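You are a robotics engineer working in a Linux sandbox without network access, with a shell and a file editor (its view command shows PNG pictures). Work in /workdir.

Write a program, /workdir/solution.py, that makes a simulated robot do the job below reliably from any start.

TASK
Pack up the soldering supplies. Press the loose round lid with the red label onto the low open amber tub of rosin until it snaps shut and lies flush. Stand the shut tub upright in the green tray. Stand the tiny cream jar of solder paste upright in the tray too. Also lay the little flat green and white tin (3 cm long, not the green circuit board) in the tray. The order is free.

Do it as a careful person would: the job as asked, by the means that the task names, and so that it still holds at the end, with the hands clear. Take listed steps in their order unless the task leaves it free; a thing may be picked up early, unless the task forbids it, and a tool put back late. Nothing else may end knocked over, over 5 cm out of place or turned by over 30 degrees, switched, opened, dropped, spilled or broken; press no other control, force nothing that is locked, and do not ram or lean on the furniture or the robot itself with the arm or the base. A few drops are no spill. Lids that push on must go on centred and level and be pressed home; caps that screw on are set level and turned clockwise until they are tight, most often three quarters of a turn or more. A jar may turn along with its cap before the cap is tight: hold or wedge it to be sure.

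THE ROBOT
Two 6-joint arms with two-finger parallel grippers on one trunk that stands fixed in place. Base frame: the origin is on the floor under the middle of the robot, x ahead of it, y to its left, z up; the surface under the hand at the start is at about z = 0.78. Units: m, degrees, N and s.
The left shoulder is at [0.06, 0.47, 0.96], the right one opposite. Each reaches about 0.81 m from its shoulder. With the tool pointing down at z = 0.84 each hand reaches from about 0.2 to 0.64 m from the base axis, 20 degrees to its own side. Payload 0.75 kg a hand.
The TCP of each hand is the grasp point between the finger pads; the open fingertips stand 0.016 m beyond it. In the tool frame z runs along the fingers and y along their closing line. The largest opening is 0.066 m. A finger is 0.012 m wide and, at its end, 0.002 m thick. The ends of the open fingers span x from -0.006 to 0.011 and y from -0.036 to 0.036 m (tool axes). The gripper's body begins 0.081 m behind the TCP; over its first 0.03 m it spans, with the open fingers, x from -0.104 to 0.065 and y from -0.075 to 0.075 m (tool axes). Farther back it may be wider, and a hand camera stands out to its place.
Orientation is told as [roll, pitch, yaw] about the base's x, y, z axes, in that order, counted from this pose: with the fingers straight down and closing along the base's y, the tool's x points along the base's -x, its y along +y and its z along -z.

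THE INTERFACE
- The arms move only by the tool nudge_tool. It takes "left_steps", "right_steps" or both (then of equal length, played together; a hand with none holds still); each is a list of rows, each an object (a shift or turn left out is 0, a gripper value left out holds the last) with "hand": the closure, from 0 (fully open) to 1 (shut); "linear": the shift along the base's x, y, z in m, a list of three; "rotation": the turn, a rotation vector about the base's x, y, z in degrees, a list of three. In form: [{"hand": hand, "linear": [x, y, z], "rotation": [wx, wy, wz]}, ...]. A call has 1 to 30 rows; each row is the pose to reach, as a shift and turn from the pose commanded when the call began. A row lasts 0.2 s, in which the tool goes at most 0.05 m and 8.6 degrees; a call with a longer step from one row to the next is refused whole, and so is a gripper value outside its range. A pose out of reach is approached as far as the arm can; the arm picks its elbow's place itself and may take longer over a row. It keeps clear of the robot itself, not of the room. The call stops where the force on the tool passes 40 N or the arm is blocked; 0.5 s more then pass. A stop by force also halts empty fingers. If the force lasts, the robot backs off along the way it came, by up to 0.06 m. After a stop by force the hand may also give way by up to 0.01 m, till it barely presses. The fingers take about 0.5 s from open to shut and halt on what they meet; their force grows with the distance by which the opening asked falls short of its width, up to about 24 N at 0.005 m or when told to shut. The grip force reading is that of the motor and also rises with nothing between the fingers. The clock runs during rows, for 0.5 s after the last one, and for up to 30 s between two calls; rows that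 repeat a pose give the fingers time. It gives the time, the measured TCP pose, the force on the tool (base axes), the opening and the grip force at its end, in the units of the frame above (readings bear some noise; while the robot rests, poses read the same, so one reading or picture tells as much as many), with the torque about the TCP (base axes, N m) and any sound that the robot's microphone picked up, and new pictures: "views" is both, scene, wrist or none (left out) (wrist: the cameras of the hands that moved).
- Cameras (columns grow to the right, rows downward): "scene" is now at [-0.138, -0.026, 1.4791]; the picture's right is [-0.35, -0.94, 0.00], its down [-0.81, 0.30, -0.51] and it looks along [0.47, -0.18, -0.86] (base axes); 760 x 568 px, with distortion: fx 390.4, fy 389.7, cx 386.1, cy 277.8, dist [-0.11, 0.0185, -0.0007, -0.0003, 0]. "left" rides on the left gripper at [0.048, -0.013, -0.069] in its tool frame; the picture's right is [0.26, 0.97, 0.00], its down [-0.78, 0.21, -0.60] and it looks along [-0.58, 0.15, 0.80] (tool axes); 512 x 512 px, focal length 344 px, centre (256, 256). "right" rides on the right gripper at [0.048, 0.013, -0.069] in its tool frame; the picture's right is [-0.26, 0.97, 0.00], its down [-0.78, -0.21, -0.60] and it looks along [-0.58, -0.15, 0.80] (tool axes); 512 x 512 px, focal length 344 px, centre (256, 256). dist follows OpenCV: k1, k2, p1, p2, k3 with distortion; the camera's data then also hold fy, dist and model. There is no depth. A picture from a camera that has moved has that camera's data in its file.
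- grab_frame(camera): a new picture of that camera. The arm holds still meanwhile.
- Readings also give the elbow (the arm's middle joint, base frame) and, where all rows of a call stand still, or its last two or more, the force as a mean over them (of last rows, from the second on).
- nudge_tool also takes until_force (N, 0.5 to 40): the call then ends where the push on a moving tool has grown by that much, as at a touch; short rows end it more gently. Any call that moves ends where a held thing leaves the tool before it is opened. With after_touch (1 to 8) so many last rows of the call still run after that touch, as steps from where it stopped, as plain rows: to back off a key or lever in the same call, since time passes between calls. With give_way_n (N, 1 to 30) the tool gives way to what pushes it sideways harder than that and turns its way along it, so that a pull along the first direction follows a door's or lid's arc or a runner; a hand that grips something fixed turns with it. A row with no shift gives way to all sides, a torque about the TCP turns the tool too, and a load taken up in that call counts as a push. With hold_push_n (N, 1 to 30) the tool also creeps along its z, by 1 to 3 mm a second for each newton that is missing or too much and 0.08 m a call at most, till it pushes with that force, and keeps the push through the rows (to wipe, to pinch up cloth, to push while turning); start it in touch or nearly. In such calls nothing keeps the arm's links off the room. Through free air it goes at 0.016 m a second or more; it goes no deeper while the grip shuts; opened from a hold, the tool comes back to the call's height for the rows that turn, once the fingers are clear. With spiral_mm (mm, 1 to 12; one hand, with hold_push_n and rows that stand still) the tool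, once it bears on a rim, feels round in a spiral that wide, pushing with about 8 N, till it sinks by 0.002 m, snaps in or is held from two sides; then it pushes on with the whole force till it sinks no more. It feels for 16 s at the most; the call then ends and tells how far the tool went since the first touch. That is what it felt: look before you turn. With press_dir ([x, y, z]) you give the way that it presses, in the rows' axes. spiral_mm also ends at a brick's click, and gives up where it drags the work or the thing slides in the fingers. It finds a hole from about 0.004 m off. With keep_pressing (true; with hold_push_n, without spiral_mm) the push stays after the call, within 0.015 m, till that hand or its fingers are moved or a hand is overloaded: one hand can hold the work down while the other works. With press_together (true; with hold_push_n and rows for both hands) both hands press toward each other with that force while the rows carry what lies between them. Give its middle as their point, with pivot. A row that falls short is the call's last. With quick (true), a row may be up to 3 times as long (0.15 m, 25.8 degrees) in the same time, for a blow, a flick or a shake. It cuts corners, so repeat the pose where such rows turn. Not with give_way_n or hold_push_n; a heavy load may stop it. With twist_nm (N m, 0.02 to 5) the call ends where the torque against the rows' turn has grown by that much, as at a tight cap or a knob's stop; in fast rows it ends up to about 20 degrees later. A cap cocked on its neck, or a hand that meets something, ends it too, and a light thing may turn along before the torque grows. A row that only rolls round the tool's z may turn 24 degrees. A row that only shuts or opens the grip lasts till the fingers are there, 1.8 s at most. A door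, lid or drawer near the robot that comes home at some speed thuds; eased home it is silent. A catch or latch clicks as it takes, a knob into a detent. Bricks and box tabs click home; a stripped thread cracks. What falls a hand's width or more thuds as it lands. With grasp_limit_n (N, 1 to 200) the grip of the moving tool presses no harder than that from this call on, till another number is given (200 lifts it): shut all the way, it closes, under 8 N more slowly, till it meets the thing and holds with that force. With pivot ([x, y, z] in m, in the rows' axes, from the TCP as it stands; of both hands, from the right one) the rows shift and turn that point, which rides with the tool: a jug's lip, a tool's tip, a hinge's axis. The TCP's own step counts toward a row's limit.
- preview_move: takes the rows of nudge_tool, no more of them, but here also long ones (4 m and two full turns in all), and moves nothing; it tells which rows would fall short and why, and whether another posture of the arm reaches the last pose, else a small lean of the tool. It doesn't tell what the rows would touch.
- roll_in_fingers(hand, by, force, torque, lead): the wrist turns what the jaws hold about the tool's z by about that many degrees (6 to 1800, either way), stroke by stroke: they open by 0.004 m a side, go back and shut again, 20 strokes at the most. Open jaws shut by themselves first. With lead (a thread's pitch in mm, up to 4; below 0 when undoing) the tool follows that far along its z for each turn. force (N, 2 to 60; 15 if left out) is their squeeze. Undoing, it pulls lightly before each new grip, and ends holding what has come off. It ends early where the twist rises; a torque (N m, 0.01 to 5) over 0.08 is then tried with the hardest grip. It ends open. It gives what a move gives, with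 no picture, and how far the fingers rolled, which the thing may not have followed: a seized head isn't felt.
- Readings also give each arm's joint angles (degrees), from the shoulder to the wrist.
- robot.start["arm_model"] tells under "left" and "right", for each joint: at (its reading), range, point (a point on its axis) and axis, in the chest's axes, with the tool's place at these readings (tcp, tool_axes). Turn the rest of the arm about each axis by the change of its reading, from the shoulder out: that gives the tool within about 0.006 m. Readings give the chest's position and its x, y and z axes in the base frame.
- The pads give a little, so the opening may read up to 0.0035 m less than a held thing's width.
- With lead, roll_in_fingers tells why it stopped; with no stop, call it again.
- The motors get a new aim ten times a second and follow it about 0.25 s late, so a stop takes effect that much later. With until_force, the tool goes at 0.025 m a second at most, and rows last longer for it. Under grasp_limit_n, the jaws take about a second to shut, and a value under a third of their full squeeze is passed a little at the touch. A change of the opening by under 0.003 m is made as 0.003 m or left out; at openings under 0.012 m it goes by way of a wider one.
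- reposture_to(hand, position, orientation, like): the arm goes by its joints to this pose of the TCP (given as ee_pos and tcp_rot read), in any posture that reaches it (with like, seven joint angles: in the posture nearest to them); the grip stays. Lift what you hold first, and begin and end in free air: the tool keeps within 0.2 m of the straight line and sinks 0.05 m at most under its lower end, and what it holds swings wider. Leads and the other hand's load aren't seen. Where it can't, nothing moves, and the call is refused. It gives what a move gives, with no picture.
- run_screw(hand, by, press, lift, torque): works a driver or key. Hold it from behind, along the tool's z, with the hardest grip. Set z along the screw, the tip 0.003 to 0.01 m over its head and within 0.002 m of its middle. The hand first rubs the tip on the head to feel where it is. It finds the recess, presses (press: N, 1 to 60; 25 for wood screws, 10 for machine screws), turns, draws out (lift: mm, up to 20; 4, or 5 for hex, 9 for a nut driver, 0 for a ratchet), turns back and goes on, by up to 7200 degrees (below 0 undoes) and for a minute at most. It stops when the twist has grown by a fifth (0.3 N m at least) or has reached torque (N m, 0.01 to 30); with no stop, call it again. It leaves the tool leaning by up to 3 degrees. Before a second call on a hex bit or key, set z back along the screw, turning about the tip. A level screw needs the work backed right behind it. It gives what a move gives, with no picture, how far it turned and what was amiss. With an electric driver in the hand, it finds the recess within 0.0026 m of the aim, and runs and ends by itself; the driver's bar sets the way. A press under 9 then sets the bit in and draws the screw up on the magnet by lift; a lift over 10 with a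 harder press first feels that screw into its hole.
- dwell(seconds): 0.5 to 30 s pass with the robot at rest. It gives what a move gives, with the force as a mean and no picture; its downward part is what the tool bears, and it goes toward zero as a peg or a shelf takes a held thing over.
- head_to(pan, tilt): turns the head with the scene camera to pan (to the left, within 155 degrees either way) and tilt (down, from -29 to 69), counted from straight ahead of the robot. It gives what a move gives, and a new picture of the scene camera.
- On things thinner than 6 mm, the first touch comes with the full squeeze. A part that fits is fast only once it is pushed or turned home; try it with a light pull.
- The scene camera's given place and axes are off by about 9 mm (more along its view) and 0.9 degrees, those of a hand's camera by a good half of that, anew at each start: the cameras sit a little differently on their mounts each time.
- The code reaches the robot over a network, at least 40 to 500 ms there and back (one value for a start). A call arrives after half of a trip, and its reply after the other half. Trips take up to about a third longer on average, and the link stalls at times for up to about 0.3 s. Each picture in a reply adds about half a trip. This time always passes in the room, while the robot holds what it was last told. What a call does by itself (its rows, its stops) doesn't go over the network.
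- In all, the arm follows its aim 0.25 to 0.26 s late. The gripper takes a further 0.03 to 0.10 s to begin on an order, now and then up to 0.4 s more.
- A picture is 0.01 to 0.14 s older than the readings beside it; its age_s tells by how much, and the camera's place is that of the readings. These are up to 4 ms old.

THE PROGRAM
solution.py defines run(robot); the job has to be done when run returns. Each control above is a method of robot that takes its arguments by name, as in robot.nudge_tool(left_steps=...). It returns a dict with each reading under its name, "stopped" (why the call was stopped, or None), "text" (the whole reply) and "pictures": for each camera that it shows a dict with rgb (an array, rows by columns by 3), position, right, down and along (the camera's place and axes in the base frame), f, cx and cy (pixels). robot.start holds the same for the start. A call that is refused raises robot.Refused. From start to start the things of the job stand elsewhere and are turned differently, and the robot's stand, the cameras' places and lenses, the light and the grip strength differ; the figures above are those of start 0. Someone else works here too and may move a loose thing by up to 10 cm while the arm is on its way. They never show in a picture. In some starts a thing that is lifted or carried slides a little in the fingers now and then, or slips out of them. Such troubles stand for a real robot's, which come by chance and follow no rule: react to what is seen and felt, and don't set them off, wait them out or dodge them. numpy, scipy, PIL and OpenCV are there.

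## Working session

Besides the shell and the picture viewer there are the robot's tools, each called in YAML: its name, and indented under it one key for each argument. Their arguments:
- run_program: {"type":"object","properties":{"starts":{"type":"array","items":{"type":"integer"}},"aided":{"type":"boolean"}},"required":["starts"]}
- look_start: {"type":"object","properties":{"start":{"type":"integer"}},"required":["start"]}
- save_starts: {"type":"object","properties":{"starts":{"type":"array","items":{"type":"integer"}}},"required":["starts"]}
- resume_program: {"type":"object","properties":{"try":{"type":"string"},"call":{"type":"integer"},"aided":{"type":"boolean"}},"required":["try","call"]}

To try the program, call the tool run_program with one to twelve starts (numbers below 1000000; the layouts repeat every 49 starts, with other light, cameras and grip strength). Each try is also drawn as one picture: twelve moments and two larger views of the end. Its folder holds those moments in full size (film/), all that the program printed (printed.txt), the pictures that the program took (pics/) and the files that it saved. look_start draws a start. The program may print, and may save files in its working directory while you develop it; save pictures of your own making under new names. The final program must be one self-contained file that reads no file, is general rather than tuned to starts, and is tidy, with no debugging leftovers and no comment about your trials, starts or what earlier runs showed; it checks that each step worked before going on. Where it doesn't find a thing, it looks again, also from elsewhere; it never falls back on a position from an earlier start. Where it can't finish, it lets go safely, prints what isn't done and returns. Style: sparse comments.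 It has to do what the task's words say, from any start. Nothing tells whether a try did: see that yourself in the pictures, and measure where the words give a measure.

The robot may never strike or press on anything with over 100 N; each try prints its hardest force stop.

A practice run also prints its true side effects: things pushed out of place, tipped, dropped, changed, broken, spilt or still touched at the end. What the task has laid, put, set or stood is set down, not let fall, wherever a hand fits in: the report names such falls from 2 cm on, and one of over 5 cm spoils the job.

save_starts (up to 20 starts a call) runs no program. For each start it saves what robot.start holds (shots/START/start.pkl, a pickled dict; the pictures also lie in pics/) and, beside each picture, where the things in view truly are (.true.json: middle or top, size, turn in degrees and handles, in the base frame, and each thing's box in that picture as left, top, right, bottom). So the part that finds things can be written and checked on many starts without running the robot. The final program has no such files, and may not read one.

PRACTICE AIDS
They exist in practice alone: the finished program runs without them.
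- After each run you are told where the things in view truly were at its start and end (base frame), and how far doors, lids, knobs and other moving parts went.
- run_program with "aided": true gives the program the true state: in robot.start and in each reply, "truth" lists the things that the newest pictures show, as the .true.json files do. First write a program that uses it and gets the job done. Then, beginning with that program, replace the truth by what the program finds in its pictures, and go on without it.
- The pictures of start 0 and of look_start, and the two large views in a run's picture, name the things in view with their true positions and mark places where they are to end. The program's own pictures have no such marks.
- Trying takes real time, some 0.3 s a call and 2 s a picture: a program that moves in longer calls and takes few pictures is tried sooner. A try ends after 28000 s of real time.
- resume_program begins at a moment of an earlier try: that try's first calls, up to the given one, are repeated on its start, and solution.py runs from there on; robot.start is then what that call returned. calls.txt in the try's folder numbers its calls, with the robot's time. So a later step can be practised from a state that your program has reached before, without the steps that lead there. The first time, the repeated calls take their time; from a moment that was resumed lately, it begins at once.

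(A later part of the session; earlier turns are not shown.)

```bash
cd /workdir && wc -l src/*.py && cat src/a_geometry.py src/b_view.py src/d_calib.py
```

```text
  110 src/a_geometry.py
  163 src/b_view.py
  172 src/c_arm.py
  115 src/d_calib.py
   93 src/e_find.py
  157 src/f_bench.py
  344 src/g_job.py
   75 src/z_dev.py
 1229 total
"""Shuts the rosin tub and packs it, the paste jar and the wick tin into the green tray."""
import collections
import contextlib
import itertools

import cv2
import numpy as np
from scipy.ndimage import gaussian_filter1d, map_coordinates
from scipy.spatial.transform import Rotation

UP = np.array([0.0, 0.0, 1.0])
DOWN = np.diag([-1.0, 1.0, -1.0])
JOINTS = [0, 1, 3, 4, 5, 6]
DEG = np.pi / 180


class Trouble(Exception):
    """A step did not work out."""


def turn(vector):
    return Rotation.from_rotvec(vector).as_matrix()


def turn_of(matrix):
    return Rotation.from_matrix(matrix).as_rotvec()


def tidy(matrix):
    return Rotation.from_matrix(matrix).as_matrix()


def wrap(angle, period=2 * np.pi):
    return (angle + period / 2) % period - period / 2


def dist(a, b):
    return float(np.hypot(a[0] - b[0], a[1] - b[1]))


def at(xy, z):
    return np.array([xy[0], xy[1], z], float)


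def disc(diameter):
    return diameter, diameter, diameter / 2


def outline(shape, z=0.0):
    """Points round a shape (length, width, corner radius)."""
    length, width, corner = shape
    angles = (np.arange(72) + 0.5) * 5 * DEG
    arc = np.c_[np.cos(angles), np.sin(angles)]
    return np.c_[corner * arc + np.sign(arc) * [length / 2 - corner, width / 2 - corner], np.full(72, z)]


def beyond(shape, points):
    """How far points lie outside a shape, seen from above."""
    length, width, corner = shape
    d = np.abs(points[..., :2]) - [length / 2 - corner, width / 2 - corner]
    return np.linalg.norm(np.maximum(d, 0), axis=-1) + np.minimum(d.max(-1), 0) - corner


def jacobian(function, x, step=1e-6):
    value = function(x)
    return value, np.stack([(function(x + step * e) - value) / step for e in np.eye(len(x))], -1)


class Chain:
    """Kinematics of one arm."""

    def __init__(self, start, side):
        model = start["arm_model"][side]
        chest = np.round(start["chest position"], 3)
        self.q0 = np.array(model["at"])[JOINTS] * DEG
        self.limits = np.array(model["range"])[JOINTS] * DEG
        axes = np.array(model["axis"])[JOINTS]
        self.axes = axes / np.linalg.norm(axes, axis=1)[:, None]
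        self.points = np.array(model["point"])[JOINTS] + chest
        self.p0 = np.array(model["tcp"]) + chest
        self.R0 = tidy(np.array(model["tool_axes"]).T)
        self.shoulder = self.points[1]
        self.hand_length = np.linalg.norm(self.p0 - self.points[4])

    def frames(self, q):
        R, t, axes, points = np.eye(3), np.zeros(3), [], []
        for axis, point, r in zip(self.axes, self.points, turn(self.axes * (q - self.q0)[:, None])):
            axes.append(R @ axis)
            points.append(R @ point + t)
            t, R = R @ (point - r @ point) + t, R @ r
        return R @ self.p0 + t, R @ self.R0, np.array(axes), np.array(points)

    def forward(self, q):
        return self.frames(q)[:2]

    def jacobian(self, q):
        p, _, axes, points = self.frames(q)
        return np.vstack([np.cross(axes, p - points).T, axes.T])

    def inverse(self, p, R, q):
        q = np.array(q, float)
        for _ in range(60):
            here, facing = self.forward(q)
            error = np.r_[p - here, turn_of(R @ facing.T)]
            if np.abs(error).max() < 1e-6:
                return q
            J = self.jacobian(q)
            step = np.linalg.solve(J.T @ J + 1e-6 * np.eye(6), J.T @ error)
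            q += step * min(1, 0.3 / np.abs(step).max())
        raise Trouble("a pose is out of reach")


FINGERTIPS = np.array([0.0033, 0.0, 0.0152])
OPEN = 0.066
WOOD = np.array([120.0, 101.0, 84.0])


def finger_shape(sign, gap, margin=0.0, heights=(0.0, 0.06)):
    """Corners of one finger in the tool frame."""
    return np.array([[x, sign * (gap / 2 + y), FINGERTIPS[2] - h + margin] for h in heights
                     for x in (-0.002 - 0.36 * h - margin, 0.0086 + 0.25 * h + margin)
                     for y in (-margin, 0.002 + 0.5 * h + margin)])


class View:
    """A picture of a hand's camera, with its pose and with colour maps that do not depend on the light."""

    def __init__(self, picture, table, pose, mount, gap, wood):
        self.rgb = np.asarray(picture["rgb"])
        self.c, self.R = pose
        self.focal = picture["f"]
        self.centre = np.array([picture["cx"], picture["cy"]]) - 0.5
        self.table = table
        self.clear = np.ones(self.rgb.shape[:2], np.uint8)
        self.clear[int(0.8 * len(self.clear)):] = 0
        for sign in (-1, 1):
            self.hide(self.pixels((finger_shape(sign, gap, 0.0015, (0.0, 0.055)) - mount[0]) @ mount[1]))
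        plan = Plan((0.42, 0.0), 0.26, 0.004, table)
        self.ground = plan.of(self, self.rgb)[plan.of(self, self.clear) > 0] + 1.0
        self.balance(wood)

    @staticmethod
    def stated_pose(picture):
        axes = np.array([picture["right"], picture["down"], picture["along"]]).T
        return np.array(picture["position"], float), tidy(axes)

    def hide(self, pixels):
        cv2.fillConvexPoly(self.clear, cv2.convexHull(np.clip(pixels, -9999, 9999).astype(np.int32)), 0)

    def pixels(self, local):
        return local[..., :2] / np.maximum(local[..., 2:], 1e-3) * self.focal + self.centre

    def project(self, points):
        return self.pixels((points - self.c) @ self.R)

    @staticmethod
    def sample(image, pixels, order=1):
        return map_coordinates(image, [pixels[..., 1], pixels[..., 0]], order=order, mode="constant")

    def sees(self, points):
        return self.sample(self.clear, self.project(points), 0) > 0

    def sharpness(self, points):
        """Grows with the number of pixels that a level patch at these points fills."""
        rays = self.c - points
        return np.maximum(rays[..., 2], 0) / np.linalg.norm(rays, axis=-1) ** 3

    def balance(self, wood):
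        """Makes the colour maps, given the colour in which this camera shows the table's wood."""
        alike = (np.abs(np.diff(np.log(self.ground / wood))) < [0.12, 0.15]).all(1)
        gain = WOOD / (np.median(self.ground[alike], 0) if alike.sum() > 60 else wood)
        r, g, b = np.moveaxis(cv2.GaussianBlur(self.rgb * gain, (0, 0), 0.6).astype(np.float32) + 4, -1, 0)
        self.light = (r + g + b) / np.float32(WOOD.sum() + 12)
        self.warm = (r - g) / (r + g)
        self.yellow = (g - b) / (g + b)
        self.tints = np.dstack(tints(self.light, self.warm, self.yellow))

    def colour(self, name):
        """How much each pixel has of a colour."""
        def above(values, low, high):
            return np.clip((values - low) / (high - low), 0, 1)

        if name == "red":
            return above(self.warm - 0.3 * self.yellow, 0.12, 0.5)
        if name == "amber":
            return above(self.yellow, 0.15, 0.45) * above(self.warm, -0.06, 0.0) * above(-self.warm, -0.35, -0.25)
        if name == "green":
            return above(-self.warm, -0.02, 0.16) * above(self.yellow, -0.08, -0.02)
        if name == "deep green":
            return above(-self.warm, 0.0, 0.45)
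        if name == "bright":
            return 1.5 * np.log(self.light) - 3 * self.warm
        return above(-np.abs(self.warm - 0.085), -0.075, -0.05) * above(
            -np.abs(self.yellow - 0.09), -0.13, -0.08) * above(self.light, 0.25, 0.4)


def tints(light, warm, yellow):
    return np.log(light), 4 * warm, 4 * yellow


class Plan:
    """A square grid on a level plane, onto which pictures are drawn as seen from above."""

    def __init__(self, centre, half, cell, z):
        self.cell = cell
        self.corner = np.array(centre[:2]) - half
        steps = np.arange(round(2 * half / cell) + 1) * cell
        x, y = np.meshgrid(self.corner[0] + steps, self.corner[1] + steps)
        self.points = np.dstack([x, y, np.full_like(x, z)])
        self.view = self.pixels = None

    def of(self, view, image):
        if view is not self.view:
            self.view, self.pixels = view, np.clip(view.project(self.points), -9, 9999).astype(np.float32)
        return cv2.remap(image, self.pixels, None, cv2.INTER_LINEAR)

    def blend(self, views, images):
        """The mean of the views' images, the sharper ones counting more, and where any of them shows the plane."""
        weights = [(self.of(view, view.clear) * view.sharpness(self.points))[..., None] for view in views]
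        total = sum(weight * np.atleast_3d(self.of(*pair)) for weight, pair in zip(weights, zip(views, images)))
        return (total / (sum(weights) + 1e-9)).astype(np.float32), sum(weights)[..., 0] > 0

    def place(self, cells):
        return self.corner + np.asarray(cells) * self.cell


def outline_edges(view, image, points, reach, count=90):
    """Looks across the outline of the projected points for the edge where the image falls off."""
    pixels = view.project(points)
    hull = cv2.convexHull(pixels.astype(np.float32), returnPoints=False).ravel()
    following = np.roll(hull, -1)
    sides = pixels[following] - pixels[hull]
    lengths = np.linalg.norm(sides, axis=1) + 1e-9
    ends = np.cumsum(lengths)
    along = (np.arange(count) + 0.5) / count * ends[-1]
    side = np.searchsorted(ends, along)
    share = (1 - (ends[side] - along) / lengths[side])[:, None]
    first, second = hull[side], following[side]
    spots = pixels[first] + share * sides[side]
    normals = sides[side][:, ::-1] * [1, -1] / lengths[side][:, None]
    normals *= np.sign(((spots - spots.mean(0)) * normals).sum())
    scale = view.focal / np.linalg.norm(points.mean(0) - view.c)
    offsets = np.arange(-1, 1.001, 0.025) * max(3.0, reach * scale)
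    probes = spots[:, None] + offsets[:, None] * normals[:, None]
    step = offsets[1] - offsets[0]
    fall = -gaussian_filter1d(view.sample(image, probes), max(1.0, 1 / step), order=1, mode="nearest") / step
    visible = view.sample(view.clear, probes, 0).all(1)
    found = spots + offsets[fall.argmax(1), None] * normals
    good = visible & (fall.max(1) > 0.03)

    def misses(moved):
        pixels = view.project(moved)
        return (((1 - share) * pixels[first] + share * pixels[second] - found) * normals).sum(1)[good]

    return misses, visible.sum()


def fit_outline(views, colour, points, x, spread, reaches):
    """Fits x so that points(x) have the outline of a patch of that colour; gives x and the share that agrees."""
    def misses(y):
        return np.concatenate([each(points(y)) for each, _ in edges])

    start, x, prior = np.array(x, float), np.array(x, float), 1 / np.array(spread) ** 2
    images = [view.colour(colour) for view in views]
    for reach in reaches:
        edges = [outline_edges(view, image, points(x), reach) for view, image in zip(views, images)]
        for _ in range(4):
            r, J = jacobian(misses, x)
            if len(r) < 12:
                return start, 0.0
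            weights = 1 / (1 + (r / max(0.5, 1.5 * np.median(np.abs(r)))) ** 2)
            x -= np.linalg.solve((J.T * weights) @ J + np.diag(prior), (J.T * weights) @ r + prior * (x - start))
    return x, (np.abs(misses(x)) < 1.5).sum() / max(36, sum(visible for _, visible in edges))


Shot = collections.namedtuple("Shot", "arm q view")


def fit_colours(arm, shots):
    """Takes what most of the arm's shots show on the table as the colour of the wood."""
    views = [shot.view for shot in shots if shot.arm is arm]
    arm.wood = np.median(np.vstack([view.ground for view in views]), 0)
    for view in views:
        view.balance(arm.wood)


def grain(view):
    """Marks of the wood grain: their rays from the camera, descriptors and places on the table."""
    ray = view.R @ [0, -0.2, 1]
    plan = Plan(view.c + ray * (view.table - view.c[2]) / ray[2], 0.19, 0.0007, view.table)
    wood = (cv2.blur(view.colour("wood"), (5, 5)) > 0.6).astype(np.uint8) & view.clear
    wood = cv2.erode(cv2.morphologyEx(wood, cv2.MORPH_CLOSE, np.ones((5, 5))), np.ones((11, 11)), borderValue=0)
    image = plan.of(view, np.clip(view.light * 110, 0, 255).astype(np.uint8))
    marks, descriptors = cv2.SIFT_create(1200, contrastThreshold=0.008).detectAndCompute(image, plan.of(view, wood))
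    places = plan.place(np.reshape([mark.pt for mark in marks], (-1, 2)))
    local = (np.c_[places, np.full(len(places), view.table)] - view.c) @ view.R
    return local / local[:, 2:], descriptors, places


def shared_grain(first, second):
    if min(len(first[0]), len(second[0])) < 30:
        return None
    pairs = np.array([(a.queryIdx, a.trainIdx) for a, b in cv2.BFMatcher().knnMatch(first[1], second[1], k=2)
                      if a.distance < 0.8 * b.distance and dist(first[2][a.queryIdx], second[2][a.trainIdx]) < 0.12])
    if len(pairs) < 20:
        return None
    _, agree = cv2.findHomography(first[2][pairs[:, 0]], second[2][pairs[:, 1]], cv2.RANSAC, 0.0009)
    if agree is None or agree.sum() < 20:
        return None
    pairs = np.random.default_rng(0).permutation(pairs[agree.ravel() > 0])[:60]
    return first[0][pairs[:, 0]], second[0][pairs[:, 1]]


def fit_arms(arms, shots, table):
    """Finds the joints' offsets and the cameras' mounts under which all shots agree; gives points of the table."""
    marks = [grain(shot.view) for shot in shots]
    links = [(i, j, shared_grain(marks[i], marks[j])) for i, j in itertools.combinations(range(len(shots)), 2)]
    links = [link for link in links if link[2]]
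    linked = [shots[k].arm for k in {k for link in links for k in link[:2]}]
    if any(linked.count(arm) < 5 for arm in arms):
        return None

    def mount(arm, y):
        return arm.stated_mount[0] + y[9:12], turn(y[6:9]) @ arm.stated_mount[1]

    def transfer(x):
        cameras, places, misses = [], [], []
        for shot in shots:
            y = x[12 * arms.index(shot.arm):]
            (p, R), (c, camera) = shot.arm.stated.forward(shot.q + y[:6]), mount(shot.arm, y)
            cameras.append((p + R @ c, R @ camera))
        for i, j, (a, b) in links:
            rays = a @ cameras[i][1].T
            places.append(cameras[i][0] + rays * (table + x[-1] - cameras[i][0][2]) / rays[:, 2:])
            local = (places[-1] - cameras[j][0]) @ cameras[j][1]
            misses.append(local[:, :2] / local[:, 2:] - b[:, :2])
        return np.vstack(places), np.vstack(misses) * shots[0].view.focal

    prior = 60 / np.array(([0.02, 0.004, 0.004, 0.04, 0.04, 0.04] + [0.008] * 3 + [0.004] * 3) * 2 + [0.002]) ** 2
    x = np.zeros(25)
    for _ in range(10):
        r, J = jacobian(lambda y: transfer(y)[1].ravel(), x)
        weights = 4 / (1 + (r / max(0.7, 3 * np.median(np.abs(r)))) ** 2)
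        x -= np.linalg.solve((J.T * weights) @ J + np.diag(prior), (J.T * weights) @ r + prior * x)
    places, misses = transfer(x)
    if np.median(np.abs(misses)) > 0.8:
        return None
    for k, arm in enumerate(arms):
        y = x[12 * k:]
        c, camera = mount(arm, y)
        shift, twist = fit_fingers([shot.view for shot in shots if shot.arm is arm], c, camera)
        arm.true.q0 = arm.stated.q0 - y[:6]
        arm.true.p0, arm.true.R0 = arm.stated.p0 + arm.stated.R0 @ shift, arm.stated.R0 @ twist
        arm.mount = twist.T @ (c - shift), twist.T @ camera
        arm.p, arm.R = arm.true.forward(arm.q)
    return places[np.linalg.norm(misses, axis=1) < 1.5]


def fit_fingers(views, c, camera):
    """Where the open fingertips are seen to be, as a shift and a turn of the tool frame."""
    view = views[0]
    image = np.median([np.log(v.light * (1 + v.warm) ** 2) for v in views], 0)
    lines = []
    for sign in (-1, 1):
        corner = np.array([-0.00175, sign * 0.03283, 0.0152])
        lines += [(sign, corner, corner + [0.0105, 0, 0]),
                  (sign, corner, corner + 0.035 * np.array([-0.359, sign * 0.099, -1]))]

    def spots(x):
        share = np.linspace(0.15, 0.85, 14)[:, None]
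        points = np.array([a + share * (b - a) for _, a, b in lines]) @ turn(UP * x[3]).T + x[:3]
        return view.pixels((points - c) @ camera)

    x, prior = np.zeros(4), 1 / np.array([0.001, 0.001, 0.001, 0.02]) ** 2
    for reach in (14, 8, 3):
        pixels = spots(x)
        normals = (pixels[:, -1] - pixels[:, 0])[:, ::-1] * [1, -1]
        normals *= -(np.sign(normals[:, 0]) * [line[0] for line in lines] / np.linalg.norm(normals, axis=1))[:, None]
        offsets = np.arange(-reach, reach, 0.1)
        profiles = view.sample(image, pixels[:, :, None] + offsets[:, None] * normals[:, None, None])
        found = offsets[gaussian_filter1d(profiles, 7, order=1, mode="nearest").argmax(-1)]
        for _ in range(4):
            r, J = jacobian(lambda y: (((spots(y) - pixels) * normals[:, None]).sum(-1) - found).ravel(), x)
            weights = 1 / (1 + (r / max(0.5, np.median(np.abs(r)))) ** 2)
            x -= np.linalg.solve((J.T * weights) @ J + np.diag(prior), (J.T * weights) @ r + prior * x)
    if np.median(np.abs(r)) > 0.7:
        x[:] = 0
    return x[:3], turn(UP * x[3])
```

```bash
cd /workdir && cat src/c_arm.py src/e_find.py
```

```text
# How far each joint's aim has to lead before friction lets it move.
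SLACK = np.array([0.14, 1.2, 0.5, 0.15, 0.28, 0.25]) * DEG
# How far the joints give under the arm's weight for each metre of reach.
SAG = np.array([0, 6.0, 0, 0, 0, 0]) * DEG
EASY_REACH, FULL_REACH = 0.545, 0.598


def facing(heading, tilt=0.0, bank=0.0):
    """The tool pointing down, its camera looking along the heading, its fingers leaning that way by tilt."""
    return turn(UP * heading) @ turn([0, -tilt, 0]) @ turn([bank, 0, 0]) @ DOWN


def heading_of(R):
    return np.arctan2(-R[0, 1], R[1, 1])


class Arm:
    """Moves one arm by its readings, making up for friction and for the offsets of its joints."""

    def __init__(self, robot, side):
        self.robot, self.side = robot, side
        self.sign = 1 if side == "left" else -1
        self.stated = Chain(robot.start, side)
        self.true = Chain(robot.start, side)
        c, R = View.stated_pose(robot.start["pictures"][side])
        self.stated_mount = (self.stated.R0.T @ (c - self.stated.p0), self.stated.R0.T @ R)
        self.mount, self.wood = self.stated_mount, WOOD
        self.bias, self.slack = np.zeros(3), np.zeros(6)
        self.load, self.heard = None, ""
        self.read(robot.start)

    def read(self, reply):
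        self.reply = reply
        p = np.array(reply[self.side + "_ee_pos"])
        R = Rotation.from_euler("xyz", reply[self.side + "_tcp_rot"], degrees=True).as_matrix() @ DOWN
        picture = (reply.get("pictures") or {}).get(self.side)
        if picture:
            c, camera = View.stated_pose(picture)
            R = camera @ self.stated_mount[1].T
            self.bias = c - R @ self.stated_mount[0] - p
        self.q = self.stated.inverse(p + self.bias, R, np.array(reply[self.side + "_joint angles"])[JOINTS] * DEG)
        self.p, self.R = self.true.forward(self.q)
        self.gap = reply[self.side + "_finger_gap"]
        self.heard += str(reply.get("heard") or "")

    def send(self, aims, hand=None, **options):
        """Plays joint aims as rows; tells why the call was stopped, if it was."""
        p0, R0 = self.stated.forward(self.q + self.slack)
        rows = []
        for aim in aims:
            p, R = self.stated.forward(aim)
            rows.append({"linear": (p - p0).tolist(), "rotation": (turn_of(R @ R0.T) / DEG).tolist()})
            if hand is not None:
                rows[-1]["hand"] = float(hand)
        before = self.q
        try:
            self.read(self.robot.nudge_tool(**{self.side + "_steps": rows}, **options))
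        except self.robot.Refused as refusal:
            raise Trouble(f"a move was refused ({refusal})") from refusal
        moved = self.q - before
        slack = np.zeros(6) if self.reply["stopped"] else aims[-1] - self.q
        sliding = np.clip(np.abs(moved) / (0.4 * DEG) - 0.2, 0, 1)
        self.slack = np.clip(slack + sliding * (np.sign(moved) * SLACK - slack), -1.5 * SLACK, 1.5 * SLACK)
        if self.load and self.gap < self.load.kind.body[1] - 0.012:
            name, self.load = self.load.name, None
            raise Trouble(f"the {name} has left the fingers")
        return self.reply["stopped"]

    def hold(self, rows=1, hand=None, **options):
        return self.send([self.q + self.slack] * rows, hand, **options)

    def set_gap(self, gap, **options):
        self.hold(2, np.clip(1 - gap / OPEN, 0, 1), **options)

    def path(self, poses):
        """Joint aims that lead through the poses by as much as friction holds each joint back."""
        q, slack, aims = self.q, self.slack, []
        for p, R in poses:
            ahead = self.true.inverse(p, R, q)
            change = np.clip((ahead - q) / (0.1 * DEG) * SLACK, -2 * SLACK, 2 * SLACK)
            q, slack = ahead, np.clip(slack + change, -SLACK, SLACK)
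            aims.append(q + slack - SAG * (self.distance(p) - self.distance(self.p)))
        return aims

    def line(self, p, R, step):
        """Poses on the straight way to a pose, closer together towards both ends."""
        shift, twist = p - self.p, turn_of(R @ self.R.T)
        length = max(np.linalg.norm(shift), np.linalg.norm(twist) * 0.25)
        steps = np.zeros(0)
        while steps.sum() < length + 1e-9:
            rows = np.arange(len(steps) + 1)
            steps = np.minimum(step, np.minimum(0.005 * (rows + 1), 0.002 * 1.6 ** rows[::-1]))
        return [(self.p + share * shift, turn(share * twist) @ self.R) for share in steps.cumsum() / steps.sum()]

    def move(self, p, R, step=0.022):
        if self.stretch(p, R) > FULL_REACH:
            raise Trouble(f"a place is too far for the {self.side} arm")
        stops = 0
        while stops < 3:
            aims = self.path(self.line(p, R, step))
            if self.send(aims[:30]):
                stops, step = stops + 1, step / 2
            elif len(aims) <= 30:
                return
        raise Trouble(f"the {self.side} arm is held up")

    def trim(self, p, R):
        """One small correction; the stiff shoulder rests where the other joints can do it."""
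        error, J = np.r_[p - self.p, turn_of(R @ self.R.T)], self.true.jacobian(self.q)
        change = np.linalg.solve(J, error)
        if abs(change[1]) < 0.35 * DEG:
            weights, others = np.array([1, 1, 1, 0.04, 0.04, 0.04]), [0, 2, 3, 4, 5]
            change[1] = 0
            change[others] = np.linalg.lstsq(J[:, others] * weights[:, None], error * weights, rcond=None)[0]
        way = np.sign(change) * (np.abs(change) > np.array([0.025, 0.05, 0.04, 0.12, 0.07, 0.3]) * DEG)
        slack = np.where(way != 0, way * np.maximum(way * self.slack, 0.8 * SLACK),
                         np.clip(self.slack, -0.5 * SLACK, 0.5 * SLACK))
        return self.send([self.q + np.clip(0.9 * change * np.abs(way), -2 * DEG, 2 * DEG) + slack])

    def error(self, p, R):
        """How far the tool is from p: along its heading, along its closing line, and up."""
        across = R[:, 1]
        return np.array([np.cross(across, UP), across, UP]) @ (self.p - p)

    def settle(self, p, R, tolerance, tries=12):
        """Corrects the pose, but does not go on pushing against what holds the tool back."""
        strain = 0.0
        for _ in range(tries):
            if np.all(np.abs(self.error(p, R)) <= tolerance) and np.linalg.norm(turn_of(R @ self.R.T)) < 1.2 * DEG:
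                break
            before = np.linalg.norm(p - self.p)
            self.trim(p, R)
            after = np.linalg.norm(p - self.p)
            strain = strain + after if abs(after - before) < 0.15 * before else 0.0
            if strain > 0.008:
                break
        return bool(np.all(np.abs(self.error(p, R)) <= tolerance))

    def go(self, p, R, tolerance=0.003, step=0.022):
        self.move(p, R, step)
        return self.settle(p, R, tolerance)

    def rise(self, z):
        if self.p[2] < z - 0.003:
            p = at(self.p, z)
            excess = max(0.0, self.stretch(p, self.R) - FULL_REACH + 0.005)
            p -= turn(UP * self.outward(p)) @ [1.2 * excess, 0, 0]
            self.go(p, self.R, step=0.005 if z - self.p[2] < 0.06 else 0.012)

    def view(self, table):
        self.hold(views="wrist")
        pose = self.p + self.R @ self.mount[0], self.R @ self.mount[1]
        return View(self.reply["pictures"][self.side], table, pose, self.mount, self.gap, self.wood)

    def carried(self):
        """The load, which is kept in the tool's frame, in the base frame."""
        return Thing(self.load.name, self.p + self.R @ self.load.p, self.R @ self.load.R)

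    def carry(self, thing):
        self.load = Thing(thing.name, self.R.T @ (thing.p - self.p), self.R.T @ thing.R)

    def distance(self, xy):
        return dist(xy, self.true.shoulder)

    def outward(self, xy):
        return np.arctan2(xy[1] - self.true.shoulder[1], xy[0] - self.true.shoulder[0])

    def stretch(self, p, R):
        """The distance from the shoulder to the wrist."""
        return np.linalg.norm(p - self.true.hand_length * R[:, 2] - self.true.shoulder)


class Kind:
    """What a thing looks like: its body, the patches of its top as (shape, light, warm, yellow), and its best edge."""

    def __init__(self, body, height, cell, margin, patches, colour, edge, reach, hollow=None):
        self.body, self.height, self.cell, self.patches, self.hollow = body, height, cell, patches, hollow
        self.window = np.array(patches[0][0]) + [2 * margin, 2 * margin, margin]
        self.colour, self.edge, self.reach = colour, edge, reach
        self.round = body[0] == body[1]

    def likeness(self, image, yaw, ground):
        """How well the top, turned by yaw on a ground of that colour, matches the image around each cell."""
        def cover(shape):
            return np.clip(0.5 - beyond(shape, points) / self.cell, 0, 1)[..., None]

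        half = np.ceil(np.hypot(*self.window[:2]) / 2 / self.cell) * self.cell
        points = Plan((0, 0), half, self.cell, 0).points @ turn(UP * yaw)
        top = np.array(tints(*ground))
        for shape, *colour in self.patches:
            top = top + cover(shape) * (tints(*colour) - top)
        weight = cover(self.window) - (cover(self.hollow) if self.hollow else 0)
        weight /= weight.sum()
        top -= (weight * top).sum((0, 1))
        shared = sum(cv2.filter2D(image[..., k], -1, (weight * top)[..., k]) for k in range(3))
        spread = cv2.filter2D((image ** 2).sum(-1), -1, weight) - (cv2.filter2D(image, -1, weight) ** 2).sum(-1)
        contrast = (weight * top ** 2).sum()
        return shared / np.sqrt(contrast * (np.maximum(spread, 0) + 0.2 * contrast))

    def candidates(self, views, centre, half, ground):
        plan = Plan(centre, half, self.cell, centre[2] + self.height)
        image, seen = plan.blend(views, [view.tints for view in views])
        image[~seen] = tints(*ground)
        image = cv2.GaussianBlur(image, (0, 0), 0.7)
        yaws = [0.0] if self.round else np.arange(12) * 15 * DEG
        scores = np.array([self.likeness(image, yaw, ground) for yaw in yaws])
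        best = scores.max(0)
        for _ in range(4):
            cell = np.unravel_index(best.argmax(), best.shape)
            yield best[cell], at(plan.points[cell], centre[2]), yaws[scores[:, cell[0], cell[1]].argmax()]
            best[np.linalg.norm(plan.points - plan.points[cell], axis=-1) < self.body[1] / 2] = -9


BARE, TRAY_GREEN = (1.0, 0.085, 0.09), (0.9, -0.22, 0.07)
LID_TOP = [(disc(0.061), 1.2, 0.13, 0.37), (disc(0.048), 1.6, 0.09, 0.2), (disc(0.038), 1.3, 0.52, -0.05),
           (disc(0.026), 1.7, 0.26, -0.02)]
TIN_FACE, TRAY = (0.0278, 0.0202, 0.002), (0.19, 0.1, 0.004)
TRAY_FLOOR, TRAY_WALL = 0.004, 0.003
KINDS = {
    "lid": Kind(disc(0.063), 0.008, 0.002, 0.0, LID_TOP, "red", outline(disc(0.038), 0.008), 0.005),
    "shut tub": Kind(disc(0.063), 0.024, 0.002, 0.0, LID_TOP, "red", outline(disc(0.038), 0.024), 0.005),
    "tub": Kind(disc(0.058), 0.0214, 0.002, 0.012, [(disc(0.061), 1.15, 0.15, 0.36)],
                "amber", np.vstack([outline(disc(0.0584), 0.0214), outline(disc(0.0546))]), 0.01),
    "jar": Kind(disc(0.033), 0.031, 0.001, 0.003,
                [(disc(0.031), 1.7, 0.05, 0.08), (disc(0.023), 2.05, 0.05, 0.13),
                 (disc(0.0205), 1.4, 0.1, 0.15), (disc(0.0185), 2.05, 0.05, 0.13), (disc(0.008), 1.75, 0.05, 0.13)],
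                "bright", outline(disc(0.0183), 0.031), 0.0015),
    "tin": Kind((0.029, 0.021, 0.002), 0.0062, 0.001, 0.0,
                [((0.031, 0.023, 0.002), 1.5, 0.0, 0.03), (TIN_FACE, 1.1, -0.42, 0.22),
                 (disc(0.0195), 1.7, -0.17, 0.1), (disc(0.0175), 1.1, -0.42, 0.22), (disc(0.0115), 1.8, -0.02, 0.01)],
                "deep green", outline(TIN_FACE, 0.0062), 0.002),
    "tray": Kind(TRAY, 0.026, 0.004, 0.018, [((0.194, 0.104, 0.004), *TRAY_GREEN)],
                 "green", np.vstack([outline(TRAY, 0.026), outline(TRAY)]), 0.015, (0.165, 0.075, 0.004)),
}


class Thing:
    """A thing of the job, by the middle of its foot and its axes."""

    def __init__(self, name, p, R):
        self.name, self.kind, self.p, self.R = name, KINDS[name], p, R
        self.yaw = np.arctan2(R[1, 0], R[0, 0])
        self.lean = np.arccos(min(1.0, R[2, 2]))
        self.top = p[2] + self.kind.height

    def hull(self, margin=0.0):
        shape = np.array(self.kind.body) + [2 * margin, 2 * margin, margin]
        return np.vstack([outline(shape, -margin), outline(shape, self.kind.height + margin)]) @ self.R.T + self.p

    def outside(self, points):
        return beyond(self.kind.body, (points - self.p) @ turn(UP * self.yaw))

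    def measured(self, views, free=False):
        """The pose near this one that the views show, and how well it fits; a pose that is not free only slides."""
        def axes(x):
            return turn([x[4], x[5], 0]) @ turn(UP * x[3]) @ self.R

        kind, fixed = self.kind, 1e-7
        spread = [0.01, 0.01, 0.01 if free else fixed, fixed if kind.round else 0.3] + [0.2 if free else fixed] * 2
        reaches = [kind.reach, max(0.001, kind.reach / 2), max(0.001, kind.reach / 4), 0.001]
        x, agree = fit_outline(views, kind.colour, lambda y: kind.edge @ axes(y).T + y[:3],
                               np.r_[self.p, 0, 0, 0], spread, reaches)
        return Thing(self.name, x[:3], axes(x)), agree
```

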